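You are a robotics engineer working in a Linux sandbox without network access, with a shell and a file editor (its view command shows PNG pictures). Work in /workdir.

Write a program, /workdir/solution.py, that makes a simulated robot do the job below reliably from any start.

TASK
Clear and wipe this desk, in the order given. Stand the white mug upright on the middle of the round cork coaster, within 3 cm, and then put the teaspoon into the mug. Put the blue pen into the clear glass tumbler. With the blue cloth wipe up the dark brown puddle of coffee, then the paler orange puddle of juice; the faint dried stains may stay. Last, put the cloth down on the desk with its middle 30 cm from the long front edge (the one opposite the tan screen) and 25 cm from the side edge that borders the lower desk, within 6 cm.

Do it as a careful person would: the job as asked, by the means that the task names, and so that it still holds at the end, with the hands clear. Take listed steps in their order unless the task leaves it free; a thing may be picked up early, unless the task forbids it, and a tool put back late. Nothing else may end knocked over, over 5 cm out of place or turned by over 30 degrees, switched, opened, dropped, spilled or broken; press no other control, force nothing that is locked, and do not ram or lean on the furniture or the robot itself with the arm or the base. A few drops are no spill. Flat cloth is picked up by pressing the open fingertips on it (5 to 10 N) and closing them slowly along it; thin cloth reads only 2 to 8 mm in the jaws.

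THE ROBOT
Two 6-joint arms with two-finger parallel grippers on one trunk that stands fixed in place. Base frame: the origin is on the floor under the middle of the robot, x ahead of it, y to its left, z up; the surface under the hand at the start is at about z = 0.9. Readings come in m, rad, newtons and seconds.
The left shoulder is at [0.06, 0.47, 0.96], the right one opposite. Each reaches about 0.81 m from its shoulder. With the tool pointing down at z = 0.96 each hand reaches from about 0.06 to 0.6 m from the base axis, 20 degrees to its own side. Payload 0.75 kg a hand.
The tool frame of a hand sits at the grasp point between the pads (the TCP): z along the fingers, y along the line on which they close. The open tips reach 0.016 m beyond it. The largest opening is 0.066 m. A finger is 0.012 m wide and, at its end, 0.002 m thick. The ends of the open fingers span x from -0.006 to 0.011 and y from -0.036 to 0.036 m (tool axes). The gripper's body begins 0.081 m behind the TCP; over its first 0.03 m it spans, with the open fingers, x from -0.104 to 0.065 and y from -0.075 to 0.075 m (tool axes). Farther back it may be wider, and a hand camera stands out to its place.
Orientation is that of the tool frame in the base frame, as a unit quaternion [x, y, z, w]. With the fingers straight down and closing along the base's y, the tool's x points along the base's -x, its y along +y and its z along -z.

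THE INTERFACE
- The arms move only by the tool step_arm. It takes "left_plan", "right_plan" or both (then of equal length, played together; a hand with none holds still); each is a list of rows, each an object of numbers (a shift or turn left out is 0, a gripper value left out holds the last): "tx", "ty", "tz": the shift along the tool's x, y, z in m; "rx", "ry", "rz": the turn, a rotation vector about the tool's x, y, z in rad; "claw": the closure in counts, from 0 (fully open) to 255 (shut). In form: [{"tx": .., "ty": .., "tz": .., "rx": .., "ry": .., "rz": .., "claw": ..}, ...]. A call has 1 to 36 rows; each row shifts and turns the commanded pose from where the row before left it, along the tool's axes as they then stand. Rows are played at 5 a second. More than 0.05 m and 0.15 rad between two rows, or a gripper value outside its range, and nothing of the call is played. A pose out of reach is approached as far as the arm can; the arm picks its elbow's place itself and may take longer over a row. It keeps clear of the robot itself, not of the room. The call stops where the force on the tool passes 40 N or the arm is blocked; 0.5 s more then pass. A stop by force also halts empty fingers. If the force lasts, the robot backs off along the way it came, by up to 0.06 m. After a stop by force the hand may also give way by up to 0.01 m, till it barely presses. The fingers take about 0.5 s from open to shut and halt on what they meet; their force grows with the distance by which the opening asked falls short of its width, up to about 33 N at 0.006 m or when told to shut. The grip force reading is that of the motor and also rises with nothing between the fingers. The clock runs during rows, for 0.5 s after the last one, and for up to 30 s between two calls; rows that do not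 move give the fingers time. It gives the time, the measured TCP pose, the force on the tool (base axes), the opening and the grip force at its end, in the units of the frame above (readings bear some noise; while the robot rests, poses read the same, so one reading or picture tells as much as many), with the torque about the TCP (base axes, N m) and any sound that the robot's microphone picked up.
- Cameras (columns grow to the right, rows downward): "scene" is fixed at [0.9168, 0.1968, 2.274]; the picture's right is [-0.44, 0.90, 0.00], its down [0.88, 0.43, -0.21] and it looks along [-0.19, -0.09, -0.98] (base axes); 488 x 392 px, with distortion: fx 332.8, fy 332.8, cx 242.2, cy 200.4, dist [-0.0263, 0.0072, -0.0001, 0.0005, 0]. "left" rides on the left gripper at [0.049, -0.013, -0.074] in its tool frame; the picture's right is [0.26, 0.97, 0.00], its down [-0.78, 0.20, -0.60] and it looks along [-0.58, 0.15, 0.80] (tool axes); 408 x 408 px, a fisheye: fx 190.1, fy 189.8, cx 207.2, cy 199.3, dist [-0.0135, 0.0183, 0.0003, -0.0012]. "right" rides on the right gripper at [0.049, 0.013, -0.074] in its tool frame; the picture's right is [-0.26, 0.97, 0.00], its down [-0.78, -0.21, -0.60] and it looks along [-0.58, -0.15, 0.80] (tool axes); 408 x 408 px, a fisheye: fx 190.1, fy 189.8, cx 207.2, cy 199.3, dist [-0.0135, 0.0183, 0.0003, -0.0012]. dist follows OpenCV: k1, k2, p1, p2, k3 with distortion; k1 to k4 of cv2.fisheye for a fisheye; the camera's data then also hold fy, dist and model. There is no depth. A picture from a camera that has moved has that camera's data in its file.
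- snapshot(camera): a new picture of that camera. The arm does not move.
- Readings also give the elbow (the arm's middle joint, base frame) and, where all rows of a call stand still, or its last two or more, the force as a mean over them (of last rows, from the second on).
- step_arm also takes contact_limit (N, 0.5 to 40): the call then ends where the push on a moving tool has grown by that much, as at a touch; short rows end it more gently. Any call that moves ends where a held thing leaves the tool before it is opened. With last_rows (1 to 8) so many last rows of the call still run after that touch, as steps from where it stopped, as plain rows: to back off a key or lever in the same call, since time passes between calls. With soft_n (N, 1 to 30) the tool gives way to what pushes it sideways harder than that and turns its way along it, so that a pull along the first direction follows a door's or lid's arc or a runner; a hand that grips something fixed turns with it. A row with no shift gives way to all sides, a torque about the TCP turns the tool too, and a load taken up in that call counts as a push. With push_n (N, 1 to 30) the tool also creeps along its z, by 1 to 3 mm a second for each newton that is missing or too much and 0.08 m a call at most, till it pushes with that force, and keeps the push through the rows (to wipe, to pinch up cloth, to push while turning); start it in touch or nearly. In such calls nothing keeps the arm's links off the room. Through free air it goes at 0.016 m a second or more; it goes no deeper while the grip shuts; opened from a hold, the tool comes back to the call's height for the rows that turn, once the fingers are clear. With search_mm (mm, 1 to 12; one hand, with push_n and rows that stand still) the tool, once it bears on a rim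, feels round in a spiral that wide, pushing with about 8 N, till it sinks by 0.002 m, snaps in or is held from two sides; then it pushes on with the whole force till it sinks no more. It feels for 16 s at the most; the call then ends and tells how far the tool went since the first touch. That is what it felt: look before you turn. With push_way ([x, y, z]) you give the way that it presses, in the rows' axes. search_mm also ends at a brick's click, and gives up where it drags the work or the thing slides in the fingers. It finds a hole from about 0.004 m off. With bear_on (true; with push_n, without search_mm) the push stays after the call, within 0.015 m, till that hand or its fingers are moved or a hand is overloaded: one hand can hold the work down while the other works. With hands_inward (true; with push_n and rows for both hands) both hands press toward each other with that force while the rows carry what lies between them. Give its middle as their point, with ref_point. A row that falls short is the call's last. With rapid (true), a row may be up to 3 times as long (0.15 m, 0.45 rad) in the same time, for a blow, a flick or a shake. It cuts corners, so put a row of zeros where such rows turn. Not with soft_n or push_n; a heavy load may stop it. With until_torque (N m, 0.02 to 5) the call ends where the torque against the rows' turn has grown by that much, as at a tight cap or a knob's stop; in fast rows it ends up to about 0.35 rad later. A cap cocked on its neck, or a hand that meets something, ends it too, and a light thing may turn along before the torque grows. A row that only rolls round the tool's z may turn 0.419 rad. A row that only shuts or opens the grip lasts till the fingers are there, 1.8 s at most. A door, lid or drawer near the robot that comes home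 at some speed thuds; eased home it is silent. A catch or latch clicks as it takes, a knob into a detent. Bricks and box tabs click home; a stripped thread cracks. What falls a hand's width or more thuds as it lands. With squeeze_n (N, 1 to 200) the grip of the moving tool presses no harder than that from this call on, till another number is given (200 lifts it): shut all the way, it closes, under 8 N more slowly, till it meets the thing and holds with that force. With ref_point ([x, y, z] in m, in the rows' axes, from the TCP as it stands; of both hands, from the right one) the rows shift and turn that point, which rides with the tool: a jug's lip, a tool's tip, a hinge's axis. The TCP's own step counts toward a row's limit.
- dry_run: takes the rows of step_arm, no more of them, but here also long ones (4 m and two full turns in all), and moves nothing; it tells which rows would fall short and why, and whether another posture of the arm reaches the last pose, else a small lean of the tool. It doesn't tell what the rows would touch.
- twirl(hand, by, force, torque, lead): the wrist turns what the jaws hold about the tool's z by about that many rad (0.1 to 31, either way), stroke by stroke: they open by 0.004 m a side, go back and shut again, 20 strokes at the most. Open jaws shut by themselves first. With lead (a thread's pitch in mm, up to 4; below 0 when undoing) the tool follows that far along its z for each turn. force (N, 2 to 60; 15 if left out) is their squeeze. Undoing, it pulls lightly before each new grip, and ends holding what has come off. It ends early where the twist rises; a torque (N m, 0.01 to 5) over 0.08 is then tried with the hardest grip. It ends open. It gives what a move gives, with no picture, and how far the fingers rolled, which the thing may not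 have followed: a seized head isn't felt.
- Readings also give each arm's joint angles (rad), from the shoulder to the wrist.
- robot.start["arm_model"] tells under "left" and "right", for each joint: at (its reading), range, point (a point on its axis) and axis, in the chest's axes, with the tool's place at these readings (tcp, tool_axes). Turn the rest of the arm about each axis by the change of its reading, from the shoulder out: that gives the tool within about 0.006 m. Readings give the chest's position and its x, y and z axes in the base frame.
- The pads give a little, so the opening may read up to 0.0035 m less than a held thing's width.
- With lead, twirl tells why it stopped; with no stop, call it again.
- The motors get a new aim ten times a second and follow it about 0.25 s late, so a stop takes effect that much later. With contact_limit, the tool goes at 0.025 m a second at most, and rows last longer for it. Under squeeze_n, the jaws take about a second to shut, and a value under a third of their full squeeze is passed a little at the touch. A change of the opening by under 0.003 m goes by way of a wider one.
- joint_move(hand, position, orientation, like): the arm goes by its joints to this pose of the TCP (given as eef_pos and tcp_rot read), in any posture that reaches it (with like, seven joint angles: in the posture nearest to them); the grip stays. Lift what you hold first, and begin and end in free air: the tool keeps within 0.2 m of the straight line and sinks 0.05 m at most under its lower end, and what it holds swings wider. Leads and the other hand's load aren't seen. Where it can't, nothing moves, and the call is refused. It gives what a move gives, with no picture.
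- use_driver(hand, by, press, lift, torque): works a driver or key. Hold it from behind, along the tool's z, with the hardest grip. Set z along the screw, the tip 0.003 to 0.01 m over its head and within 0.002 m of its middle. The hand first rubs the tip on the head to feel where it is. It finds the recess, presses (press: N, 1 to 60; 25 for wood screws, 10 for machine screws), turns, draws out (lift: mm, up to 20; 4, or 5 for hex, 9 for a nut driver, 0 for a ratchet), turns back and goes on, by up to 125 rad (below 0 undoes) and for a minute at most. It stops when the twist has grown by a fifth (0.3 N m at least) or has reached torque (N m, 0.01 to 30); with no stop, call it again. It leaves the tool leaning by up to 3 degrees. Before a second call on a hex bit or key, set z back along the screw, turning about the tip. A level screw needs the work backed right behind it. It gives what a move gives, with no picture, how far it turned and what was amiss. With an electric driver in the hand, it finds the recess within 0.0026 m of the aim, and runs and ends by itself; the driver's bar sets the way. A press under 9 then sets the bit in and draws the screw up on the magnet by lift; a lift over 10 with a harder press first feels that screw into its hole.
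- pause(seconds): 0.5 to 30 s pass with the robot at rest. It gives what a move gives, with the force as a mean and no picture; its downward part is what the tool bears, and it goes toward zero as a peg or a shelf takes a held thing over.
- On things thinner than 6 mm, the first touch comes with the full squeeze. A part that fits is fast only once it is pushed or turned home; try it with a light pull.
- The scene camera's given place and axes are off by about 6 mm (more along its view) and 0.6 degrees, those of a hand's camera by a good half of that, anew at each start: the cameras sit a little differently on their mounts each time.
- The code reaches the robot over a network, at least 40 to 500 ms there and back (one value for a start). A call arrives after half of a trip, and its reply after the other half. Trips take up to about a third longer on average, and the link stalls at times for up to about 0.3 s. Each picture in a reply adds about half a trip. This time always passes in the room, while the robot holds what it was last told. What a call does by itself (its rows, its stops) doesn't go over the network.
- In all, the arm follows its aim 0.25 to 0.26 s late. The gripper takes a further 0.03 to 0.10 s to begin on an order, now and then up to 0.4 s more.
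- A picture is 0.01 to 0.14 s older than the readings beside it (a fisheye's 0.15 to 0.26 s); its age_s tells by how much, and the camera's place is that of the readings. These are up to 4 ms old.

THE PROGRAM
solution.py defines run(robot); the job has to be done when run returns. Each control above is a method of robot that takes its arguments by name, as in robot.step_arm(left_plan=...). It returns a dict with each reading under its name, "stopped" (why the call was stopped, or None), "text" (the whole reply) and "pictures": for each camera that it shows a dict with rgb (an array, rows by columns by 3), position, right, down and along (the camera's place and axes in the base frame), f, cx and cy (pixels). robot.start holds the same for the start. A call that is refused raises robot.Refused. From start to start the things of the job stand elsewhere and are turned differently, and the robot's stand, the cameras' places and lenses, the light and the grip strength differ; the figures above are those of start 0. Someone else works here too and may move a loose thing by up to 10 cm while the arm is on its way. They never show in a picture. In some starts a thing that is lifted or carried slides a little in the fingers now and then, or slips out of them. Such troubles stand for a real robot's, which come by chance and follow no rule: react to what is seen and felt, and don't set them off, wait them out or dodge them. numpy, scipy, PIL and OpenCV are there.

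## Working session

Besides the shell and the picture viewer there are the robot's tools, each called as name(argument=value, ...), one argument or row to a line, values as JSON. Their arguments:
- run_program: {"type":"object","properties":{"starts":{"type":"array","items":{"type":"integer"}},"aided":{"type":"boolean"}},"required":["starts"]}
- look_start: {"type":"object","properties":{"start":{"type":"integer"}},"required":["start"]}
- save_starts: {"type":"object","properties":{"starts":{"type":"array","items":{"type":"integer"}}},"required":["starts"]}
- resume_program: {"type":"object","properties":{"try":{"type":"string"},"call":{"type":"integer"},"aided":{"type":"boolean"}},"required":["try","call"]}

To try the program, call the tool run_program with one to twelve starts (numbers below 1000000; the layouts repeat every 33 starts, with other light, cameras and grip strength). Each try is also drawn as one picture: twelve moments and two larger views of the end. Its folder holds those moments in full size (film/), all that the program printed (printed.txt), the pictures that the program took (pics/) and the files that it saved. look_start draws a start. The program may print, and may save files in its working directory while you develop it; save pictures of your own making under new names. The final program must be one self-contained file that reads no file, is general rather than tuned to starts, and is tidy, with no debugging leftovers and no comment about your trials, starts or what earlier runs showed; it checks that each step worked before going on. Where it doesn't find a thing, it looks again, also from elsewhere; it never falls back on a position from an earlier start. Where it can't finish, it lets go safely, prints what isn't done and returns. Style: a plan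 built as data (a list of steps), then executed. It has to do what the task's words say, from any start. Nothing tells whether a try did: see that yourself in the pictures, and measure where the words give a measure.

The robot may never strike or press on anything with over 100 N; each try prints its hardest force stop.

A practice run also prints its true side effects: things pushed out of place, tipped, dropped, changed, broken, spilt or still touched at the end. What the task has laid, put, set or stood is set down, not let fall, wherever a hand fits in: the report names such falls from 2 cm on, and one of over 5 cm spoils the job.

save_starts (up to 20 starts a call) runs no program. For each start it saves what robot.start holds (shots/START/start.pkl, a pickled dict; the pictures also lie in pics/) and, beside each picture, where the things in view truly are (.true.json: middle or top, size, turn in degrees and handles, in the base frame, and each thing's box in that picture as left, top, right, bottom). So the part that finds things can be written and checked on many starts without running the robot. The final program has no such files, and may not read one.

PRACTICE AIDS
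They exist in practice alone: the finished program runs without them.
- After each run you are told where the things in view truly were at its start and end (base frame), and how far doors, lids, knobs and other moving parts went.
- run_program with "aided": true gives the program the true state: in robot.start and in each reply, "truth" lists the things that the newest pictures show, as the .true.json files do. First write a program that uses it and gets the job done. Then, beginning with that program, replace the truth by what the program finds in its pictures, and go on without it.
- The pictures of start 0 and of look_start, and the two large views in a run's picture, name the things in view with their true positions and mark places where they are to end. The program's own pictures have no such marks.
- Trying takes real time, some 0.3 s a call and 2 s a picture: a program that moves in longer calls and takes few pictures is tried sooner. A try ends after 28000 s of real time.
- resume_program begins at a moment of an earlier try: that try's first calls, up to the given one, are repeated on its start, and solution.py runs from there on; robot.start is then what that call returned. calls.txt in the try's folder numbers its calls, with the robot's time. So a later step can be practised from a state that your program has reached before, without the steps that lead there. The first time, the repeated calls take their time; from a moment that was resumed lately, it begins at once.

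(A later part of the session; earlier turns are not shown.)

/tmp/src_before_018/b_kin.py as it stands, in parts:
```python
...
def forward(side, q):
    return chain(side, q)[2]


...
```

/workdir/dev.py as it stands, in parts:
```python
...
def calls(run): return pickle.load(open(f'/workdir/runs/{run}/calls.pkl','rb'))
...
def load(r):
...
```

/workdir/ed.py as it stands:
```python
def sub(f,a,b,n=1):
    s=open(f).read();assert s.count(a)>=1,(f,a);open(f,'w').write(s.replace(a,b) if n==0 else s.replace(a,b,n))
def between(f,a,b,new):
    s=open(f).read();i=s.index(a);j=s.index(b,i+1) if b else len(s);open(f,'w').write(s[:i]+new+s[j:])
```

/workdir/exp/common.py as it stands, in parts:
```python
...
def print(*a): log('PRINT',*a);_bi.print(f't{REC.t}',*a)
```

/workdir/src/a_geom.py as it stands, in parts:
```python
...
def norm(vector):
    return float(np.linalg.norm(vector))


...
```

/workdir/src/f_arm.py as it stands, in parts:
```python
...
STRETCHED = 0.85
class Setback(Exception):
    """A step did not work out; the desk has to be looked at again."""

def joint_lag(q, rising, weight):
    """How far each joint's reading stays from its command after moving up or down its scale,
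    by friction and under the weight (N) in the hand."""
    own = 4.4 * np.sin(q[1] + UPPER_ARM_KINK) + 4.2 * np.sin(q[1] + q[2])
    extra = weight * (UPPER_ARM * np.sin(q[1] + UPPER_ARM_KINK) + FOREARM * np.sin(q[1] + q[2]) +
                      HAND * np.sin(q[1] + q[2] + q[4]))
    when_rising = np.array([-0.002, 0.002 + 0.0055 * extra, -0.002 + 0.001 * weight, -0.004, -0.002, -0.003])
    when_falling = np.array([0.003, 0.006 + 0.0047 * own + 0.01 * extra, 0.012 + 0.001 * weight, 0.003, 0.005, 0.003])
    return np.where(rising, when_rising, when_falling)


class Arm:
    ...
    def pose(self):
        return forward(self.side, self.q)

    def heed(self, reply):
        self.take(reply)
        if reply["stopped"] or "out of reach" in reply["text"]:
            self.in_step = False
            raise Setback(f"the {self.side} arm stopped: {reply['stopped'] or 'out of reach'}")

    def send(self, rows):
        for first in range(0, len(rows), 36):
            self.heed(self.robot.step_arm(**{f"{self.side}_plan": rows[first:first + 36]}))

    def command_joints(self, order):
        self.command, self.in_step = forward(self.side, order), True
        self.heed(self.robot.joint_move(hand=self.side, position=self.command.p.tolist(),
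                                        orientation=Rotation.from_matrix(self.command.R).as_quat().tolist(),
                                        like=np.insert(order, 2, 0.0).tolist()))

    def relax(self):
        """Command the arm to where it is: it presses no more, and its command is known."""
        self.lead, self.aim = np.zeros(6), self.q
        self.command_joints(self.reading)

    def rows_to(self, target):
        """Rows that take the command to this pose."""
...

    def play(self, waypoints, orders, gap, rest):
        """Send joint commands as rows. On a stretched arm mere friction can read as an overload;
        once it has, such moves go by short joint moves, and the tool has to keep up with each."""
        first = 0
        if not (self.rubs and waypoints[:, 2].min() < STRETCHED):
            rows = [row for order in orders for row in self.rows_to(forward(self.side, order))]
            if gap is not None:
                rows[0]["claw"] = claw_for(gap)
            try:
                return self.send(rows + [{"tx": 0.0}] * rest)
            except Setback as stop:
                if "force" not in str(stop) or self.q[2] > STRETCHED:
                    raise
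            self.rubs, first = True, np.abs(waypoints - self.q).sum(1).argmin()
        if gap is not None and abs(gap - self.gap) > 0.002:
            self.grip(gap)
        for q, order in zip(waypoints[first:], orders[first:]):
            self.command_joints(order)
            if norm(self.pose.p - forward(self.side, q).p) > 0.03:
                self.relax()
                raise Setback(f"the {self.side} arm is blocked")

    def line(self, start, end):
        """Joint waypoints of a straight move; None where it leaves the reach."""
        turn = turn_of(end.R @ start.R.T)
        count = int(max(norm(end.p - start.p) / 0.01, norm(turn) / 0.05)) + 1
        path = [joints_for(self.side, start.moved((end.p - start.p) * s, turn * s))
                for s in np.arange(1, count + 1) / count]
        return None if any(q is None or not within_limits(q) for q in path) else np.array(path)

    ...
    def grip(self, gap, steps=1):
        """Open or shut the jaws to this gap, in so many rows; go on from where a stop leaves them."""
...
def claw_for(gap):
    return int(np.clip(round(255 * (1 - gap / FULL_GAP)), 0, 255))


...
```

run_program(
  starts=[34,53,55,58,64,44,50,52,45,51,47,56],
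  aided=true,
)

```text
start 34: the program ran to its end; ended at 223 s after 109 calls; force stops 0; side effects: none; picture: runs/018_start34/film.png
truly, at the start (base frame, m): mug middle [0.377, -0.083, 0.947], turned -45.0 degrees; coaster middle [0.53, -0.126, 0.903], turned 25.0 degrees; teaspoon middle [0.48, -0.005, 0.907], turned -140.0 degrees; pen middle [0.649, 0.065, 0.905], turned 76.0 degrees; tumbler middle [0.536, 0.154, 0.946], turned -136.0 degrees; blue microfibre cloth middle [0.372, -0.322, 0.909], its own corners [[0.486, -0.306, 0.903], [0.461, -0.317, 0.925], [0.458, -0.321, 0.928], [0.485, -0.307, 0.901]], 14% lying open; left desk top top [0.891, -0.184, 0.9], turned -135.0 degrees
truly, at the end (base frame, m): mug middle [0.543, -0.13, 0.953], turned -41.0 degrees; coaster middle [0.534, -0.123, 0.903], turned 26.0 degrees; teaspoon middle [0.549, -0.115, 0.974], turned -163.0 degrees; pen middle [0.649, 0.065, 0.905], turned 76.0 degrees; tumbler middle [0.536, 0.154, 0.946], turned -136.0 degrees; blue microfibre cloth middle [0.372, -0.322, 0.909], its own corners [[0.486, -0.306, 0.903], [0.461, -0.317, 0.925], [0.458, -0.321, 0.928], [0.485, -0.307, 0.901]], 14% lying open; left desk top top [0.891, -0.184, 0.9], turned -135.0 degrees
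t188.7 While trying to put the pen into the tumbler: no way to take the pen was found
t188.7 While trying to put the pen into the tumbler: no way to take the pen was found
t188.7 While trying to put the pen into the tumbler: no way to take the pen was found
t188.7 While trying to put the pen into the tumbler: no way to take the pen was found
t188.7 While trying to put the pen into the tumbler: no way to take the pen was found
t188.7 Not done: put the pen into the tumbler; wipe up the coffee; wipe up the juice; lay the cloth down at its place
end   #109 t188.7 w422

start 53: the program ran to its end; ended at 419 s after 193 calls; force stops 0; side effects: none; picture: runs/018_start53/film.png
truly, at the start (base frame, m): mug middle [0.446, -0.139, 0.947], turned -45.0 degrees; coaster middle [0.658, -0.07, 0.903], turned 115.0 degrees; teaspoon middle [0.453, 0.014, 0.907], turned -45.0 degrees; pen middle [0.505, 0.023, 0.905], turned -51.0 degrees; tumbler middle [0.607, 0.124, 0.946], turned -172.0 degrees; blue microfibre cloth middle [0.372, -0.322, 0.909], its own corners [[0.486, -0.306, 0.903], [0.461, -0.317, 0.925], [0.458, -0.321, 0.928], [0.485, -0.307, 0.901]], 14% lying open; left desk top top [0.891, -0.184, 0.9], turned -135.0 degrees
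truly, at the end (base frame, m): mug middle [0.664, -0.072, 0.953], turned 4.0 degrees; coaster middle [0.66, -0.069, 0.903], turned 115.0 degrees; teaspoon middle [0.659, -0.054, 0.978], turned -124.0 degrees; pen middle [0.582, 0.129, 0.977], turned -6.0 degrees; tumbler middle [0.607, 0.124, 0.946], turned -172.0 degrees; blue microfibre cloth middle [0.489, -0.277, 0.918], its own corners [[0.573, -0.282, 0.901], [0.575, -0.269, 0.918], [0.573, -0.269, 0.921], [0.565, -0.252, 0.901]], 10% lying open; left desk top top [0.891, -0.184, 0.9], turned -135.0 degrees
t82.3 While trying to stand the mug on the coaster: the fingers did not get over the mug's rim
t245.8 While trying to put the pen into the tumbler: the pen is not in the hand
t275.2 While trying to put the pen into the tumbler: the pen is not in the hand
t418.4 The desk is cleared and wiped.
end   #193 t418.4 w1710

start 55: the program ran to its end; ended at 361 s after 229 calls; force stops 23, the hardest at 40 N; side effects: left pen is still touched; picture: runs/018_start55/film.png
truly, at the start (base frame, m): mug middle [0.397, -0.028, 0.947], turned -45.0 degrees; coaster middle [0.573, -0.127, 0.903], turned -98.0 degrees; teaspoon middle [0.453, 0.014, 0.907], turned -45.0 degrees; pen middle [0.5, 0.08, 0.905], turned -72.0 degrees; tumbler middle [0.651, 0.045, 0.946], turned -63.0 degrees; blue microfibre cloth middle [0.372, -0.322, 0.909], its own corners [[0.486, -0.306, 0.903], [0.461, -0.317, 0.925], [0.458, -0.321, 0.928], [0.485, -0.307, 0.901]], 14% lying open; left desk top top [0.891, -0.184, 0.9], turned -135.0 degrees
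truly, at the end (base frame, m): mug middle [0.585, -0.134, 0.953], turned -40.0 degrees; coaster middle [0.577, -0.124, 0.903], turned -97.0 degrees; teaspoon middle [0.549, -0.107, 0.98], turned -21.0 degrees; pen middle [0.586, 0.036, 1.063], turned -134.0 degrees; tumbler middle [0.651, 0.045, 0.946], turned -63.0 degrees; blue microfibre cloth middle [0.372, -0.322, 0.909], its own corners [[0.486, -0.306, 0.903], [0.461, -0.317, 0.925], [0.458, -0.321, 0.928], [0.485, -0.307, 0.901]], 14% lying open; left desk top top [0.891, -0.184, 0.9], turned -135.0 degrees
: stopped (left hand): the force on the tool passed its limit at 40 N (the readings are from after the stop); the commanded pose is now the measured one
t249.8 While letting go: the left arm stopped: stopped (left hand): the force on the tool passed its limit at 40 N (the readings are from after the stop); the commanded pose is now the measured one
t252.2 While letting go: the left arm stopped: stopped (left hand): the force on the tool passed its limit at 40 N (the readings are from after the stop); the commanded pose is now the measured one
t324.4 While trying to put the pen into the tumbler: the left arm stopped: stopped (left hand): the force on the tool passed its limit at 40 N (the readings are from after the stop); the commanded pose is now the measured one
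t332.1 While letting go: the left arm stopped: stopped (left hand): the force on the tool passed its limit at 40 N (the readings are from after the stop); the commanded pose is now the measured one
t335.2 While letting go: the left arm stopped: stopped (left hand): the force on the tool passed its limit at 40 N (the readings are from after the stop); the commanded pose is now the measured one
t337.6 While letting go: the left arm stopped: stopped (left hand): the force on the tool passed its limit at 40 N (the readings are from after the stop); the commanded pose is now the measured one
t340.0 While letting go: the left arm stopped: stopped (left hand): the force on the tool passed its limit at 40 N (the readings are from after the stop); the commanded pose is now the measured one
t344.2 While letting go: the left arm stopped: stopped (left hand): the force on the tool passed its limit at 40 N (the readings are from after the stop); the commanded pose is now the measured one
t352.6 While letting go: the left arm stopped: stopped (left hand): the force on the tool passed its limit at 40 N (the readings are from after the stop); the commanded pose is now the measured one
t357.7 While letting go: the left arm stopped: stopped (left hand): the force on the tool passed its limit at 40 N (the readings are from after the stop); the commanded pose is now the measured one
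t360.9 While letting go: the left arm stopped: stopped (left hand): the force on the tool passed its limit at 40 N (the readings are from after the stop); the commanded pose is now the measured one
t360.9 Not done: put the pen into the tumbler; wipe up the coffee; wipe up the juice; lay the cloth down at its place
end   #229 t360.9 w684

start 58: the program ran to its end; ended at 362 s after 180 calls; force stops 0; side effects: none; picture: runs/018_start58/film.png
truly, at the start (base frame, m): mug middle [0.422, -0.012, 0.947], turned -45.0 degrees; coaster middle [0.638, -0.119, 0.903], turned 56.0 degrees; teaspoon middle [0.482, 0.069, 0.907], turned 124.0 degrees; pen middle [0.692, 0.096, 0.905], turned -125.0 degrees; tumbler middle [0.64, 0.229, 0.946], turned 145.0 degrees; blue microfibre cloth middle [0.443, -0.251, 0.909], its own corners [[0.557, -0.235, 0.903], [0.531, -0.246, 0.925], [0.529, -0.25, 0.928], [0.556, -0.237, 0.901]], 14% lying open; left desk top top [0.962, -0.113, 0.9], turned -135.0 degrees
truly, at the end (base frame, m): mug middle [0.644, -0.131, 0.953], turned -44.0 degrees; coaster middle [0.641, -0.119, 0.903], turned 57.0 degrees; teaspoon middle [0.656, -0.111, 0.979], turned 158.0 degrees; pen middle [0.628, 0.234, 0.969], turned 141.0 degrees; tumbler middle [0.64, 0.228, 0.946], turned 145.0 degrees; blue microfibre cloth middle [0.543, -0.21, 0.918], its own corners [[0.56, -0.283, 0.901], [0.554, -0.294, 0.917], [0.556, -0.293, 0.92], [0.589, -0.272, 0.905]], 10% lying open; left desk top top [0.962, -0.113, 0.9], turned -135.0 degrees
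t361.5 The desk is cleared and wiped.
end   #180 t361.5 w1714

start 64: the program ran to its end; ended at 213 s after 95 calls; force stops 0; side effects: none; picture: runs/018_start64/film.png
truly, at the start (base frame, m): mug middle [0.379, -0.099, 0.947], turned -45.0 degrees; coaster middle [0.571, -0.168, 0.903], turned 15.0 degrees; teaspoon middle [0.441, 0.008, 0.907], turned 104.0 degrees; pen middle [0.639, 0.11, 0.905], turned -144.0 degrees; tumbler middle [0.563, 0.147, 0.946], turned 132.0 degrees; blue microfibre cloth middle [0.372, -0.322, 0.909], its own corners [[0.486, -0.306, 0.903], [0.461, -0.317, 0.925], [0.458, -0.321, 0.928], [0.485, -0.307, 0.901]], 14% lying open; left desk top top [0.891, -0.184, 0.9], turned -135.0 degrees
truly, at the end (base frame, m): mug middle [0.579, -0.173, 0.953], turned -35.0 degrees; coaster middle [0.575, -0.166, 0.903], turned 15.0 degrees; teaspoon middle [0.587, -0.16, 0.978], turned -179.0 degrees; pen middle [0.639, 0.11, 0.905], turned -144.0 degrees; tumbler middle [0.563, 0.147, 0.946], turned 132.0 degrees; blue microfibre cloth middle [0.372, -0.322, 0.909], its own corners [[0.486, -0.306, 0.903], [0.461, -0.317, 0.925], [0.458, -0.321, 0.928], [0.485, -0.307, 0.901]], 14% lying open; left desk top top [0.891, -0.184, 0.9], turned -135.0 degrees
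t81.7 While trying to stand the mug on the coaster: the mug is not in the hand
t171.6 While trying to put the pen into the tumbler: no way to take the pen was found
t171.6 While trying to put the pen into the tumbler: no way to take the pen was found
t171.6 While trying to put the pen into the tumbler: no way to take the pen was found
t171.6 While trying to put the pen into the tumbler: no way to take the pen was found
t171.6 While trying to put the pen into the tumbler: no way to take the pen was found
t171.6 Not done: put the pen into the tumbler; wipe up the coffee; wipe up the juice; lay the cloth down at its place
end   #95 t171.6 w406

start 44: the program ran to its end; ended at 292 s after 173 calls; force stops 13, the hardest at 40 N; side effects: none; picture: runs/018_start44/film.png
truly, at the start (base frame, m): mug middle [0.382, -0.045, 0.947], turned -45.0 degrees; coaster middle [0.498, -0.119, 0.903], turned -152.0 degrees; teaspoon middle [0.463, 0.057, 0.907], turned 179.0 degrees; pen middle [0.547, 0.092, 0.905], turned 132.0 degrees; tumbler middle [0.669, 0.082, 0.946], turned -161.0 degrees; blue microfibre cloth middle [0.372, -0.322, 0.909], its own corners [[0.486, -0.306, 0.903], [0.461, -0.317, 0.925], [0.458, -0.321, 0.928], [0.485, -0.307, 0.901]], 14% lying open; left desk top top [0.891, -0.184, 0.9], turned -135.0 degrees
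truly, at the end (base frame, m): mug middle [0.51, -0.125, 0.953], turned -41.0 degrees; coaster middle [0.502, -0.116, 0.903], turned -151.0 degrees; teaspoon middle [0.371, -0.08, 0.907], turned -102.0 degrees; pen middle [0.547, 0.092, 0.905], turned 132.0 degrees; tumbler middle [0.669, 0.082, 0.946], turned -161.0 degrees; blue microfibre cloth middle [0.372, -0.322, 0.909], its own corners [[0.486, -0.306, 0.903], [0.461, -0.317, 0.925], [0.458, -0.321, 0.928], [0.485, -0.307, 0.901]], 14% lying open; left desk top top [0.891, -0.184, 0.9], turned -135.0 degrees
topped (left hand): the force on the tool passed its limit at 40 N (the readings are from after the stop); the commanded pose is now the measured one
t222.4 While letting go: the left arm stopped: stopped (left hand): the force on the tool passed its limit at 40 N (the readings are from after the stop); the commanded pose is now the measured one
t224.7 While letting go: the left arm stopped: stopped (left hand): the force on the tool passed its limit at 40 N (the readings are from after the stop); the commanded pose is now the measured one
t227.6 While letting go: the left arm stopped: stopped (left hand): the force on the tool passed its limit at 40 N (the readings are from after the stop); the commanded pose is now the measured one
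t230.0 While letting go: the left arm stopped: stopped (left hand): the force on the tool passed its limit at 40 N (the readings are from after the stop); the commanded pose is now the measured one
t234.9 While letting go: the left arm stopped: stopped (left hand): the force on the tool passed its limit at 40 N (the readings are from after the stop); the commanded pose is now the measured one
t241.6 While letting go: the left arm stopped: stopped (left hand): the force on the tool passed its limit at 40 N (the readings are from after the stop); the commanded pose is now the measured one
t244.5 While letting go: the left arm stopped: stopped (left hand): the force on the tool passed its limit at 40 N (the readings are from after the stop); the commanded pose is now the measured one
t247.4 While letting go: the left arm stopped: stopped (left hand): the force on the tool passed its limit at 40 N (the readings are from after the stop); the commanded pose is now the measured one
t249.8 While letting go: the left arm stopped: stopped (left hand): the force on the tool passed its limit at 40 N (the readings are from after the stop); the commanded pose is now the measured one
t253.5 While letting go: the left arm stopped: stopped (left hand): the force on the tool passed its limit at 40 N (the readings are from after the stop); the commanded pose is now the measured one
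t255.8 While letting go: the left arm stopped: stopped (left hand): the force on the tool passed its limit at 40 N (the readings are from after the stop); the commanded pose is now the measured one
t290.3 Not done: put the teaspoon into the mug; put the pen into the tumbler; wipe up the coffee; wipe up the juice; lay the cloth down at its place
end   #173 t290.3 w519

start 50: the program ran to its end; ended at 337 s after 168 calls; force stops 0; side effects: none; picture: runs/018_start50/film.png
truly, at the start (base frame, m): mug middle [0.397, -0.042, 0.947], turned -45.0 degrees; coaster middle [0.528, -0.124, 0.903], turned -113.0 degrees; teaspoon middle [0.534, 0.035, 0.907], turned 130.0 degrees; pen middle [0.53, 0.111, 0.905], turned 131.0 degrees; tumbler middle [0.632, 0.147, 0.946], turned 92.0 degrees; blue microfibre cloth middle [0.372, -0.322, 0.909], its own corners [[0.486, -0.306, 0.903], [0.461, -0.317, 0.925], [0.458, -0.321, 0.928], [0.485, -0.307, 0.901]], 14% lying open; left desk top top [0.891, -0.184, 0.9], turned -135.0 degrees
truly, at the end (base frame, m): mug middle [0.538, -0.132, 0.953], turned -27.0 degrees; coaster middle [0.534, -0.121, 0.903], turned -112.0 degrees; teaspoon middle [0.54, -0.141, 0.978], turned 151.0 degrees; pen middle [0.626, 0.135, 0.969], turned -97.0 degrees; tumbler middle [0.632, 0.147, 0.946], turned 92.0 degrees; blue microfibre cloth middle [0.473, -0.287, 0.919], its own corners [[0.533, -0.326, 0.901], [0.551, -0.316, 0.926], [0.551, -0.314, 0.929], [0.547, -0.295, 0.902]], 10% lying open; left desk top top [0.891, -0.184, 0.9], turned -135.0 degrees
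t81.0 While trying to stand the mug on the coaster: the mug does not show where it was
t337.2 The desk is cleared and wiped.
end   #168 t337.2 w1834

start 52: the program ran to its end; ended at 348 s after 176 calls; force stops 0; side effects: none; picture: runs/018_start52/film.png
truly, at the start (base frame, m): mug middle [0.366, -0.056, 0.947], turned -45.0 degrees; coaster middle [0.564, -0.163, 0.903], turned -122.0 degrees; teaspoon middle [0.477, -0.006, 0.907], turned 118.0 degrees; pen middle [0.585, 0.063, 0.905], turned -32.0 degrees; tumbler middle [0.682, 0.098, 0.946], turned -104.0 degrees; blue microfibre cloth middle [0.372, -0.322, 0.909], its own corners [[0.486, -0.306, 0.903], [0.461, -0.317, 0.925], [0.458, -0.321, 0.928], [0.485, -0.307, 0.901]], 14% lying open; left desk top top [0.891, -0.184, 0.9], turned -135.0 degrees
truly, at the end (base frame, m): mug middle [0.574, -0.173, 0.953], turned -47.0 degrees; coaster middle [0.567, -0.161, 0.903], turned -122.0 degrees; teaspoon middle [0.583, -0.169, 0.978], turned 156.0 degrees; pen middle [0.672, 0.102, 0.969], turned -24.0 degrees; tumbler middle [0.682, 0.098, 0.946], turned -104.0 degrees; blue microfibre cloth middle [0.507, -0.296, 0.919], its own corners [[0.593, -0.318, 0.901], [0.596, -0.309, 0.923], [0.592, -0.309, 0.925], [0.566, -0.276, 0.903]], 11% lying open; left desk top top [0.891, -0.184, 0.9], turned -135.0 degrees
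t347.8 The desk is cleared and wiped.
end   #176 t347.8 w2125

start 45: the program ran to its end; ended at 302 s after 136 calls; force stops 0; side effects: none; picture: runs/018_start45/film.png
truly, at the start (base frame, m): mug middle [0.372, -0.065, 0.947], turned -45.0 degrees; coaster middle [0.516, -0.193, 0.903], turned -73.0 degrees; teaspoon middle [0.531, -0.057, 0.907], turned -42.0 degrees; pen middle [0.552, 0.066, 0.905], turned 173.0 degrees; tumbler middle [0.667, 0.127, 0.946], turned 64.0 degrees; blue microfibre cloth middle [0.372, -0.322, 0.909], its own corners [[0.486, -0.306, 0.903], [0.461, -0.317, 0.925], [0.458, -0.321, 0.928], [0.485, -0.307, 0.901]], 14% lying open; left desk top top [0.891, -0.184, 0.9], turned -135.0 degrees
truly, at the end (base frame, m): mug middle [0.531, -0.193, 0.953], turned -1.0 degrees; coaster middle [0.518, -0.19, 0.903], turned -72.0 degrees; teaspoon middle [0.519, -0.172, 0.977], turned -78.0 degrees; pen middle [0.657, 0.134, 0.969], turned 146.0 degrees; tumbler middle [0.668, 0.127, 0.946], turned 64.0 degrees; blue microfibre cloth middle [0.489, -0.31, 0.917], its own corners [[0.517, -0.377, 0.902], [0.54, -0.367, 0.917], [0.544, -0.365, 0.92], [0.498, -0.358, 0.903]], 11% lying open; left desk top top [0.891, -0.184, 0.9], turned -135.0 degrees
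t149.6 On the way to the mug: the right arm stopped: stopped in row 8 (right hand): the held thing left the tool; the commanded pose is now the measured one
t301.6 The desk is cleared and wiped.
end   #136 t301.6 w1702

start 51: the program ran to its end; ended at 353 s after 158 calls; force stops 0; side effects: none; picture: runs/018_start51/film.png
truly, at the start (base frame, m): mug middle [0.429, 0.012, 0.947], turned -45.0 degrees; coaster middle [0.564, -0.182, 0.903], turned 167.0 degrees; teaspoon middle [0.506, 0.044, 0.907], turned -38.0 degrees; pen middle [0.581, 0.081, 0.905], turned 161.0 degrees; tumbler middle [0.706, 0.202, 0.946], turned -179.0 degrees; blue microfibre cloth middle [0.408, -0.287, 0.909], its own corners [[0.521, -0.27, 0.903], [0.496, -0.282, 0.925], [0.494, -0.285, 0.928], [0.52, -0.272, 0.901]], 14% lying open; left desk top top [0.926, -0.148, 0.9], turned -135.0 degrees
truly, at the end (base frame, m): mug middle [0.58, -0.182, 0.953], turned -12.0 degrees; coaster middle [0.569, -0.178, 0.903], turned 168.0 degrees; teaspoon middle [0.578, -0.157, 0.979], turned -130.0 degrees; pen middle [0.68, 0.201, 0.979], turned -170.0 degrees; tumbler middle [0.706, 0.202, 0.946], turned -179.0 degrees; blue microfibre cloth middle [0.499, -0.264, 0.918], its own corners [[0.494, -0.339, 0.901], [0.509, -0.34, 0.914], [0.511, -0.34, 0.916], [0.49, -0.322, 0.902]], 10% lying open; left desk top top [0.926, -0.148, 0.9], turned -135.0 degrees
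t352.9 The desk is cleared and wiped.
end   #158 t352.9 w1879

start 47: the program ran to its end; ended at 367 s after 165 calls; force stops 0; side effects: none; picture: runs/018_start47/film.png
truly, at the start (base frame, m): mug middle [0.528, -0.084, 0.947], turned -45.0 degrees; coaster middle [0.651, -0.142, 0.903], turned -135.0 degrees; teaspoon middle [0.508, 0.045, 0.907], turned -139.0 degrees; pen middle [0.633, 0.145, 0.905], turned 135.0 degrees; tumbler middle [0.698, 0.203, 0.946], turned -95.0 degrees; blue microfibre cloth middle [0.443, -0.251, 0.909], its own corners [[0.557, -0.235, 0.903], [0.531, -0.246, 0.925], [0.529, -0.25, 0.928], [0.556, -0.237, 0.901]], 14% lying open; left desk top top [0.962, -0.113, 0.9], turned -135.0 degrees
truly, at the end (base frame, m): mug middle [0.656, -0.156, 0.953], turned -51.0 degrees; coaster middle [0.655, -0.14, 0.903], turned -136.0 degrees; teaspoon middle [0.665, -0.145, 0.977], turned -164.0 degrees; pen middle [0.678, 0.219, 0.978], turned 129.0 degrees; tumbler middle [0.698, 0.203, 0.946], turned -95.0 degrees; blue microfibre cloth middle [0.543, -0.217, 0.918], its own corners [[0.533, -0.279, 0.901], [0.549, -0.296, 0.913], [0.553, -0.3, 0.92], [0.594, -0.268, 0.901]], 10% lying open; left desk top top [0.962, -0.113, 0.9], turned -135.0 degrees
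t79.7 While trying to stand the mug on the coaster: the mug does not show where it was
t366.0 The desk is cleared and wiped.
end   #165 t366.0 w1820

start 56: the program ran to its end; ended at 320 s after 130 calls; force stops 0; side effects: none; picture: runs/018_start56/film.png
truly, at the start (base frame, m): mug middle [0.416, -0.049, 0.947], turned -45.0 degrees; coaster middle [0.527, -0.166, 0.903], turned -4.0 degrees; teaspoon middle [0.453, 0.014, 0.907], turned -45.0 degrees; pen middle [0.632, 0.083, 0.905], turned 141.0 degrees; tumbler middle [0.631, 0.209, 0.946], turned 12.0 degrees; blue microfibre cloth middle [0.372, -0.322, 0.909], its own corners [[0.486, -0.306, 0.903], [0.461, -0.317, 0.925], [0.458, -0.321, 0.928], [0.485, -0.307, 0.901]], 14% lying open; left desk top top [0.891, -0.184, 0.9], turned -135.0 degrees
truly, at the end (base frame, m): mug middle [0.54, -0.172, 0.953], turned -31.0 degrees; coaster middle [0.529, -0.165, 0.903], turned -4.0 degrees; teaspoon middle [0.511, -0.143, 0.977], turned -68.0 degrees; pen middle [0.656, 0.201, 0.978], turned -11.0 degrees; tumbler middle [0.631, 0.209, 0.946], turned 12.0 degrees; blue microfibre cloth middle [0.475, -0.287, 0.916], its own corners [[0.486, -0.362, 0.901], [0.512, -0.359, 0.919], [0.512, -0.358, 0.921], [0.486, -0.348, 0.902]], 11% lying open; left desk top top [0.891, -0.184, 0.9], turned -135.0 degrees
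t319.3 The desk is cleared and wiped.
end   #130 t319.3 w1818
```

```bash
cd /workdir && for r in 44 55; do echo == $r; grep -n "force on the tool" runs/018_start$r/log.txt | head -1; n=$(grep -n "force on the tool" runs/018_start$r/log.txt | head -1 | cut -d: -f1); sed -n "$((n-6)),$((n+22))p" runs/018_start$r/log.txt | sed 's/the force on the tool passed its limit at/F>/; s/(the readings.*//' | cut -c1-190; done
```

```text
== 44
102:  !! call 98 step_arm stopped in row 3 (left hand): the force on the tool passed its limit at 40 N (the readings are from after the stop); the commanded pose is now the measured one
  #94 t199.6 w333 put_into/insert/bring_to/carry/travel left p [ 0.453 -0.06   1.171] err [ 1 -1  0] F [ -1.6   2.  -10.5] gap 0.008
       held spoon off [ 1  3 -4] {'centre': [0.461, -0.065, 1.112], 'yaw': -65.0, 'tilt': 91, 'foot_top_z': [1.042, 1.182]}
   GLANCE hand ['mug'] {'mug': (array([ 5, -4]), np.float64(0.36), 1.05)} true [ 5 -2]
  #96 t202.5 w340 put_into/insert/bring_to/carry/travel left p [ 0.485 -0.102  1.14 ] err [ 0  1 -7] F [-20.4  30.1 -14.5] gap 0.008
       held spoon off [ 1  2 -4] {'centre': [0.492, -0.107, 1.081], 'yaw': -80.0, 'tilt': 91, 'foot_top_z': [1.011, 1.151]}
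   GLANCE hand ['mug'] {'mug': (array([ 5, -4]), np.float64(0.23), 0.52)} true [ 5 -2]
  !! call 98 step_arm stopped in row 3 (left hand): F> 40 N 
  !! call 101 joint_move stopped (left hand): F> 40 N 
PRINT While trying to put the teaspoon into the mug: the left arm stopped: stopped (left hand): F> 40 N 
  #107 t213.8 w361 come_to_rest/recover/withdraw/reach_first left p [ 0.484 -0.105  1.148] err [ 0 -1 -2] F [-18.1  23.9 -11.6] gap 0.0081
       held spoon off [ 2  2 -4] {'centre': [0.491, -0.11, 1.089], 'yaw': -149.0, 'tilt': 90, 'foot_top_z': [1.019, 1.159]}
  !! call 114 joint_move stopped (left hand): F> 40 N 
PRINT While letting go: the left arm stopped: stopped (left hand): F> 40 N 
  !! call 116 joint_move stopped (left hand): F> 40 N 
PRINT While letting go: the left arm stopped: stopped (left hand): F> 40 N 
  !! call 119 joint_move stopped (left hand): F> 40 N 
PRINT While letting go: the left arm stopped: stopped (left hand): F> 40 N 
  !! call 121 joint_move stopped (left hand): F> 40 N 
PRINT While letting go: the left arm stopped: stopped (left hand): F> 40 N 
  #123 t231.9 w393 come_to_rest/recover/withdraw/reach_first left p [ 0.463 -0.084  1.133] err [0 0 2] F [-16.9  22.4 -10.5] gap 0.0081
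       held spoon off [-1  1 -3] {'centre': [0.441, -0.102, 1.082], 'yaw': -154.0, 'tilt': 75, 'foot_top_z': [1.015, 1.149]}
  !! call 126 joint_move stopped (left hand): F> 40 N 
PRINT While letting go: the left arm stopped: stopped (left hand): F> 40 N 
  !! call 132 joint_move stopped (left hand): F> 40 N 
PRINT While letting go: the left arm stopped: stopped (left hand): F> 40 N 
  !! call 135 joint_move stopped (left hand): F> 40 N 
PRINT While letting go: the left arm stopped: stopped (left hand): F> 40 N 
  !! call 138 joint_move stopped (left hand): F> 40 N 
PRINT While letting go: the left arm stopped: stopped (left hand): F> 40 N 
== 55
96:  !! call 92 step_arm stopped in row 4 (left hand): the force on the tool passed its limit at 40 N (the readings are from after the stop); the commanded pose is now the measured one
  #88 t189.9 w352 put_into/insert/bring_to/carry/travel left p [0.596 0.085 1.165] err [ 0 -2  0] F [-21.   14.9 -10.7] gap 0.0101
       held pen off [-2  2  4] {'centre': [0.602, 0.081, 1.115], 'yaw': 4.0, 'tilt': 91, 'foot_top_z': [1.044, 1.186]}
   GLANCE hand ['tumbler'] {'tumbler': (array([ 5, -7]), 0.62, 0.0)} true [ 3 -4]
  #90 t192.8 w359 put_into/insert/bring_to/carry/travel left p [0.638 0.053 1.138] err [-2 -2 -2] F [-30.7  18.9 -13. ] gap 0.0101
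       held pen off [-2  3  5] {'centre': [0.643, 0.05, 1.088], 'yaw': 46.0, 'tilt': 90, 'foot_top_z': [1.017, 1.159]}
   GLANCE hand ['tumbler'] {'tumbler': (array([ 7, -8]), 0.56, 0.0)} true [ 3 -4]
  !! call 92 step_arm stopped in row 4 (left hand): F> 40 N 
  !! call 94 joint_move stopped (left hand): F> 40 N 
PRINT While trying to put the pen into the tumbler: the left arm stopped: stopped (left hand): F> 40 N 
  #100 t202.9 w378 come_to_rest/recover/withdraw/reach_first left p [0.638 0.051 1.151] err [1 0 0] F [-21.7  14.8 -11. ] gap 0.0101
       held pen off [-2  3  4] {'centre': [0.643, 0.049, 1.1], 'yaw': 105.0, 'tilt': 89, 'foot_top_z': [1.029, 1.171]}
  !! call 106 joint_move stopped (left hand): F> 40 N 
PRINT While letting go: the left arm stopped: stopped (left hand): F> 40 N 
  !! call 109 joint_move stopped (left hand): F> 40 N 
PRINT While letting go: the left arm stopped: stopped (left hand): F> 40 N 
  !! call 113 joint_move stopped (left hand): F> 40 N 
PRINT While letting go: the left arm stopped: stopped (left hand): F> 40 N 
  #116 t219.2 w406 come_to_rest/recover/withdraw/reach_first left p [0.617 0.067 1.14 ] err [-1  0  5] F [-29.3  17.8 -15.6] gap 0.01
       held pen off [-1  4  2] {'centre': [0.605, 0.048, 1.093], 'yaw': -136.0, 'tilt': 70, 'foot_top_z': [1.027, 1.158]}
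  !! call 118 joint_move stopped (left hand): F> 40 N 
PRINT While letting go: the left arm stopped: stopped (left hand): F> 40 N 
  !! call 121 joint_move stopped (left hand): F> 40 N 
PRINT While letting go: the left arm stopped: stopped (left hand): F> 40 N 
  #124 t227.5 w421 come_to_rest/recover/withdraw/reach_first left p [0.613 0.068 1.128] err [0 0 1] F [-27.1  17.1 -13.5] gap 0.01
       held pen off [0 4 1] {'centre': [0.597, 0.046, 1.083], 'yaw': -136.0, 'tilt': 63, 'foot_top_z': [1.022, 1.145]}
  !! call 127 joint_move stopped (left hand): F> 40 N 
PRINT While letting go: the left arm stopped: stopped (left hand): F> 40 N 
  #130 t233.6 w431 come_to_rest/recover/withdraw/reach_first left p [0.609 0.071 1.118] err [ 0  0 -1] F [-25.3  17.3 -11.9] gap 0.01
       held pen off [-1  5  2] {'centre': [0.59, 0.046, 1.077], 'yaw': -134.0, 'tilt': 57, 'foot_top_z': [1.02, 1.134]}
```

```bash
cd /workdir && python - <<'E'
import pickle,numpy as np
np.set_printoptions(precision=3,suppress=True,linewidth=200)
for r in (44,55):
  c=pickle.load(open(f'/workdir/runs/018_start{r}/calls.pkl','rb'))
  k0=[i for i,(n,k,o) in enumerate(c) if o.get('stopped') and 'force' in o['stopped']][0]
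  print('==',r)
  for i in range(k0-2,k0+26):
    n,k,o=c[i]
    if 'left_joint angles' in o: print(i,n,len(k.get('left_plan',[])),np.delete(k['like'],2) if 'like' in k else '',np.delete(o['left_joint angles'],2),o['left_contact_force'],'STOP' if o.get('stopped') else '',o['t'])
E
```

```text
== 44
96 step_arm 8  [ 0.939  0.726  0.571 -0.026  0.714  0.016] [-20.4, 30.1, -14.5]  202.5
98 step_arm 11  [ 0.941  0.707  0.614 -0.033  0.693  0.024] [-19.6, 26.9, -13.3] STOP 204.2
99 joint_move 0 [ 0.941  0.664  0.595 -0.029  0.689  0.021] [ 0.941  0.707  0.613 -0.037  0.693  0.026] [-3.9, 7.1, -9.0]  205.2
100 joint_move 0 [ 0.941  0.649  0.645 -0.029  0.652  0.021] [ 0.941  0.707  0.63  -0.038  0.668  0.028] [23.2, -29.7, 11.4]  206.2
101 joint_move 0 [ 0.941  0.634  0.708 -0.028  0.604  0.022] [ 0.941  0.696  0.696 -0.023  0.621  0.019] [-4.7, 9.4, -4.8] STOP 208.0
102 joint_move 0 [ 0.941  0.696  0.696 -0.023  0.621  0.019] [ 0.941  0.703  0.695 -0.023  0.628  0.019] [1.4, -3.4, 6.7]  208.9
103 joint_move 0 [ 0.941  0.704  0.66  -0.023  0.643  0.019] [ 0.941  0.712  0.677 -0.023  0.644  0.017] [-20.7, 29.7, -12.4]  209.9
104 joint_move 0 [ 0.941  0.705  0.631 -0.023  0.661  0.019] [ 0.941  0.719  0.632 -0.021  0.675  0.017] [-18.6, 25.3, -10.2]  210.8
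105 joint_move 0 [ 0.941  0.73   0.544 -0.023  0.723  0.019] [ 0.941  0.744  0.543 -0.019  0.737  0.017] [-21.0, 28.5, -13.0]  211.8
106 joint_move 0 [ 0.941  0.757  0.464 -0.023  0.775  0.019] [ 0.941  0.77   0.464 -0.017  0.789  0.016] [-20.7, 27.3, -13.2]  212.8
107 joint_move 0 [ 0.941  0.773  0.418 -0.023  0.805  0.019] [ 0.941  0.799  0.394 -0.017  0.831  0.014] [-18.1, 23.9, -11.6]  213.8
108 joint_move 0 [ 0.94   0.735  0.4   -0.008  0.832  0.046] [ 0.941  0.799  0.382 -0.014  0.852  0.038] [-3.1, 2.6, -9.2]  214.8
109 joint_move 0 [0.938 0.717 0.415 0.    0.843 0.099] [0.939 0.77  0.421 0.005 0.843 0.091] [20.5, -30.1, 11.9]  215.7
110 joint_move 0 [0.933 0.699 0.436 0.013 0.859 0.178] [0.937 0.756 0.438 0.01  0.864 0.173] [-1.2, 0.5, -8.7]  216.7
111 joint_move 0 [0.931 0.683 0.458 0.025 0.874 0.256] [0.934 0.74  0.454 0.021 0.883 0.253] [15.8, -23.8, 7.8]  217.7
112 joint_move 0 [0.928 0.669 0.479 0.038 0.89  0.334] [0.93  0.73  0.469 0.035 0.901 0.328] [21.9, -30.8, 13.1]  219.1
113 joint_move 0 [0.925 0.657 0.5   0.051 0.906 0.412] [0.93  0.719 0.489 0.045 0.916 0.408] [17.4, -25.3, 6.5]  220.6
114 joint_move 0 [0.923 0.644 0.521 0.063 0.922 0.489] [0.927 0.7   0.504 0.056 0.935 0.487] [-20.0, 26.9, -14.8] STOP 222.4
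115 joint_move 0 [0.927 0.7   0.504 0.056 0.935 0.487] [0.927 0.712 0.506 0.056 0.941 0.487] [-16.1, 21.0, -10.4]  223.4
116 joint_move 0 [0.926 0.652 0.512 0.065 0.939 0.519] [0.927 0.707 0.517 0.059 0.939 0.51 ] [-2.0, 1.7, -0.5] STOP 224.7
117 joint_move 0 [0.927 0.707 0.517 0.059 0.939 0.51 ] [0.927 0.714 0.518 0.058 0.941 0.51 ] [-0.1, 0.6, 4.7]  225.7
118 joint_move 0 [0.926 0.656 0.524 0.067 0.941 0.541] [0.927 0.714 0.524 0.07  0.944 0.529] [13.8, -19.2, 3.2]  226.6
119 joint_move 0 [0.924 0.649 0.537 0.076 0.949 0.591] [0.927 0.703 0.539 0.059 0.942 0.552] [-13.1, 18.0, -11.1] STOP 227.6
120 joint_move 0 [0.927 0.703 0.539 0.059 0.942 0.552] [0.927 0.714 0.539 0.059 0.946 0.55 ] [-9.4, 12.3, -5.0]  228.6
121 joint_move 0 [0.926 0.654 0.545 0.068 0.945 0.582] [0.927 0.71  0.538 0.065 0.958 0.581] [-17.1, 23.0, -14.0] STOP 230.0
122 joint_move 0 [0.927 0.71  0.538 0.065 0.958 0.581] [0.927 0.717 0.541 0.063 0.956 0.581] [-5.5, 6.6, -1.8]  230.9
123 joint_move 0 [0.927 0.72  0.464 0.063 0.994 0.59 ] [0.927 0.733 0.469 0.063 1.    0.583] [-16.9, 22.4, -10.5]  231.9
== 55
90 step_arm 8  [0.588 0.717 0.59  0.089 0.742 0.037] [-30.7, 18.9, -13.0]  192.8
92 step_arm 12  [0.59  0.707 0.654 0.087 0.707 0.037] [-21.5, 13.4, -12.4] STOP 194.8
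93 joint_move 0 [0.592 0.65  0.661 0.087 0.688 0.04 ] [0.59  0.705 0.656 0.086 0.698 0.037] [24.2, -15.7, 5.5]  195.8
94 joint_move 0 [0.591 0.636 0.718 0.087 0.643 0.04 ] [0.59  0.7   0.682 0.089 0.682 0.037] [-20.0, 13.3, -11.8] STOP 196.9
95 joint_move 0 [0.59  0.7   0.682 0.089 0.682 0.037] [0.59  0.707 0.684 0.089 0.684 0.037] [-2.6, 0.6, 3.1]  197.8
96 joint_move 0 [0.59  0.709 0.657 0.089 0.691 0.037] [0.59  0.714 0.677 0.089 0.693 0.037] [-28.6, 18.9, -10.3]  198.8
97 joint_move 0 [0.59  0.703 0.625 0.089 0.713 0.037] [0.59  0.717 0.648 0.087 0.709 0.037] [-13.3, 9.6, -6.6]  199.8
98 joint_move 0 [0.59  0.732 0.528 0.089 0.781 0.037] [0.59  0.742 0.539 0.089 0.784 0.037] [-30.0, 18.6, -14.0]  200.8
99 joint_move 0 [0.59  0.765 0.434 0.089 0.841 0.037] [0.59  0.778 0.438 0.086 0.848 0.04 ] [-26.3, 18.1, -13.0]  201.9
100 joint_move 0 [0.59  0.787 0.378 0.089 0.876 0.037] [0.59  0.812 0.356 0.084 0.897 0.042] [-21.7, 14.8, -11.0]  202.9
101 joint_move 0 [0.589 0.753 0.37  0.087 0.896 0.07 ] [0.59  0.81  0.354 0.086 0.913 0.07 ] [19.1, -12.2, 5.6]  203.9
102 joint_move 0 [0.588 0.731 0.393 0.094 0.89  0.124] [0.59  0.791 0.382 0.087 0.902 0.124] [29.4, -18.2, 9.1]  204.9
103 joint_move 0 [0.582 0.705 0.427 0.105 0.898 0.203] [0.585 0.766 0.417 0.101 0.901 0.199] [22.0, -15.2, 4.8]  205.8
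104 joint_move 0 [0.579 0.683 0.46  0.116 0.905 0.282] [0.583 0.74  0.452 0.113 0.911 0.279] [30.3, -20.5, 11.8]  206.8
105 joint_move 0 [0.577 0.662 0.493 0.127 0.912 0.361] [0.579 0.726 0.473 0.124 0.923 0.354] [29.7, -20.7, 10.6]  207.9
106 joint_move 0 [0.575 0.642 0.526 0.138 0.92  0.439] [0.579 0.705 0.508 0.131 0.923 0.384] [-20.8, 15.4, -12.0] STOP 208.9
107 joint_move 0 [0.579 0.705 0.508 0.131 0.923 0.384] [0.579 0.71  0.511 0.127 0.922 0.382] [-3.5, 2.1, 2.0]  209.9
108 joint_move 0 [0.578 0.658 0.523 0.131 0.925 0.409] [0.578 0.71  0.517 0.129 0.93  0.4  ] [25.4, -16.2, 8.8]  210.9
109 joint_move 0 [0.577 0.647 0.542 0.14  0.916 0.459] [0.579 0.702 0.543 0.136 0.922 0.45 ] [-4.9, 1.9, -2.7] STOP 212.2
110 joint_move 0 [0.579 0.702 0.543 0.136 0.922 0.45 ] [0.579 0.709 0.543 0.136 0.927 0.45 ] [0.6, -0.2, 5.3]  213.2
111 joint_move 0 [0.578 0.655 0.557 0.139 0.928 0.478] [0.578 0.707 0.553 0.138 0.932 0.475] [21.4, -13.4, 5.8]  214.1
112 joint_move 0 [0.577 0.643 0.578 0.146 0.93  0.529] [0.578 0.705 0.56  0.143 0.939 0.527] [31.6, -21.2, 10.2]  215.1
113 joint_move 0 [0.571 0.631 0.609 0.157 0.923 0.604] [0.574 0.691 0.592 0.148 0.935 0.553] [-18.2, 11.6, -9.1] STOP 216.2
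114 joint_move 0 [0.574 0.691 0.592 0.148 0.935 0.553] [0.576 0.693 0.599 0.148 0.935 0.55 ] [6.0, -3.8, 9.0]  217.2
115 joint_move 0 [0.574 0.686 0.549 0.147 0.95  0.556] [0.576 0.702 0.555 0.15  0.96  0.55 ] [-26.7, 16.2, -14.8]  218.2
116 joint_move 0 [0.574 0.714 0.469 0.143 1.001 0.56 ] [0.574 0.717 0.49  0.15  0.998 0.553] [-29.3, 17.8, -15.6]  219.2
117 joint_move 0 [0.573 0.665 0.505 0.153 0.986 0.584] [0.574 0.716 0.503 0.15  0.993 0.579] [30.0, -18.3, 13.2]  220.2
```

```bash
cd /workdir && python - <<'E'
from ed import *
f='src/f_arm.py'
sub(f,'''

def joint_lag''','''

class Rubbing(Setback):
    """A stop by force on a stretched arm, where the joints' friction alone can read that high."""


def joint_lag''')
between(f,"        if reply[\"stopped\"] or \"out of reach\"","    def send(",'''        why = reply["stopped"] or ("out of reach" if "out of reach" in reply["text"] else None)
        if why:
            self.in_step = False
            kind = Rubbing if "force" in why and self.q[2] < STRETCHED else Setback
            raise kind(f"the {self.side} arm stopped: {why}")

''')
between(f,"    def play(","    def line(",'''    def play(self, waypoints, orders, gap, rest):
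        """Send joint commands as rows. Once rubbing has stopped this arm, it makes its stretched
        moves in short joint moves, and the tool has to keep up with each."""
        first = 0
        if not (self.rubs and waypoints[:, 2].min() < STRETCHED):
            rows = [row for order in orders for row in self.rows_to(forward(self.side, order))]
            if gap is not None:
                rows[0]["claw"] = claw_for(gap)
            with suppress(Rubbing):
                return self.send(rows + [{"tx": 0.0}] * rest)
            self.rubs, first = True, np.abs(waypoints - self.q).sum(1).argmin()
        if gap is not None and abs(gap - self.gap) > 0.002:
            self.grip(gap)
        for q, order in zip(waypoints[first:], orders[first:]):
            for _ in range(4):
                with suppress(Rubbing):
                    self.command_joints(order)
                    break
            if norm(self.pose.p - forward(self.side, q).p) > 0.03:
                self.relax()
                raise Setback(f"the {self.side} arm is blocked")

''')
E
sed -n 30,80p dev.py; cat exp/feas.py | head -60
```

```text
        elif len(t.outline): pl(at_height(t.outline,0.902),True)
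    if crop is not None:
        c=(v.project(crop[0])*scale).astype(int);r=crop[1]*scale;im=np.pad(im,((r,r),(r,r),(0,0)))[c[1]:c[1]+2*r,c[0]:c[0]+2*r]
    return np.ascontiguousarray(im)

def calls(run): return pickle.load(open(f'/workdir/runs/{run}/calls.pkl','rb'))
def state_at(C,i):
    for n,k,o in C[i::-1]:
        if 'left_eef_pos' in o: return o

NAMES={'mug':'mug','coaster':'coaster','spoon':'teaspoon','pen':'pen','tumbler':'tumbler','cloth':'blue microfibre cloth'}
def records(pattern,tag=None):
    for f in sorted(glob.glob(f'/workdir/runs/{pattern}/views.pkl')):
        for r in pickle.load(open(f,'rb')):
            r['run']=f.split('/')[-2].replace('_start','/');r['hand']=r['picture'].get('model')=='fisheye'
            if tag is None or tag(r): yield r
def load(r):
    p=dict(r['picture']);p['rgb']=cv2.imdecode(p['png'],1)[...,::-1]
    v=View(p);v.pose=Pose(*r['pose']);v.seen=np.unpackbits(r['seen'])[:v.seen.size].reshape(v.seen.shape)>0
    D=r['desk'] and Desk(**r['desk'])
    if not r['hand']:
        v.seen[:]=True
        for h,a in r['arms'].items(): hide_arm(v,h,*a)
        if r['load'] in('spoon','pen'):
            h=r['grip'][0];v.hide((forward(h,r['arms'][h][0])@Pose(*r['grip'][1:3])).apply(STICK_LOAD),1)
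    return v.balance(D),D,{k:Thing(**t) for k,t in r['things'].items()}
def true_of(r,k):
    t=r['truth'].get(NAMES[k])
    if not t: return None
    a=np.radians(t.get('yaw',0));return Thing(np.array(t['centre'][:2])-(0.019*heading(a) if k=='mug' else 0),a,t['centre'][2])
exec(open('/workdir/dev.py').read())
def true_things(s):
    T=truth(s);F={}
    for k,n in (('mug','mug'),('coaster','coaster'),('spoon','teaspoon'),('pen','pen'),('tumbler','tumbler')):
        a=np.radians(T[n]['yaw']);F[k]=Thing(np.array(T[n]['centre'][:2])-(0.019*heading(a) if k=='mug' else 0),a)
    c=np.array(T['blue microfibre cloth']['corners'])[:,:2]
    F['cloth']=Thing(c.mean(0),0,1,np.vstack([np.linspace(c[i],c[(i+1)%4],40) for i in range(4)]))
    c,u,n=true_desk(s)
    return Desk(c,u,True),F
def desc(g):
    if g is None: return 'NONE'
    z=g.grasp.R[:,2];q=joints_for(g.side,g.grasp);q2=joints_for(g.side,g.delivery[-1])
    return f"{g.side[0]} c{g.cost:.1f} t{np.degrees(np.arccos(-z[2])):.0f}"

def d2(g):
    z=g.grasp.R[:,2];return f"{g.side[0]} c{g.cost:.1f} t{np.degrees(np.arccos(-z[2])):.0f}"
if __name__=='__main__':
  for s in map(int,sys.argv[1:]) if sys.argv[1:] else range(33):
    D,F=true_things(s);t=time.time();o=f'{s:2d}'
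    F['mug']=Thing(F['coaster'].xy,F['mug'].angle-0.2)
    for k,cup in (('spoon','mug'),('pen','tumbler')):
        room=Room(D,F,(k,));o+=f' | {k}'
        for _ in range(5):
            t=time.time()
            g,direct=plan_stick(room,F[k],F[cup],k=='pen',free_spots(D,F,k))
            if direct=='insert': o+=f' {desc(g)}';break
            if direct=='nudge':
                o+=f' NUDGE {d2(g)} {g.info} {time.time()-t:.0f}s ->';F[k]=g.lying;continue
            L=g.delivery[-1]@g.held;sk=np.degrees(wrap(bearing((g.grasp@g.held).R[:,0])-F[k].angle));F[k]=Thing(L.p[:2],bearing(L.R[:,0]))
            o+=f' RELAY {d2(g)} skew {sk:.0f} {time.time()-t:.0f}s ->'
        F[cup].filled=True;F.pop(k)
    print(o,flush=True)
```

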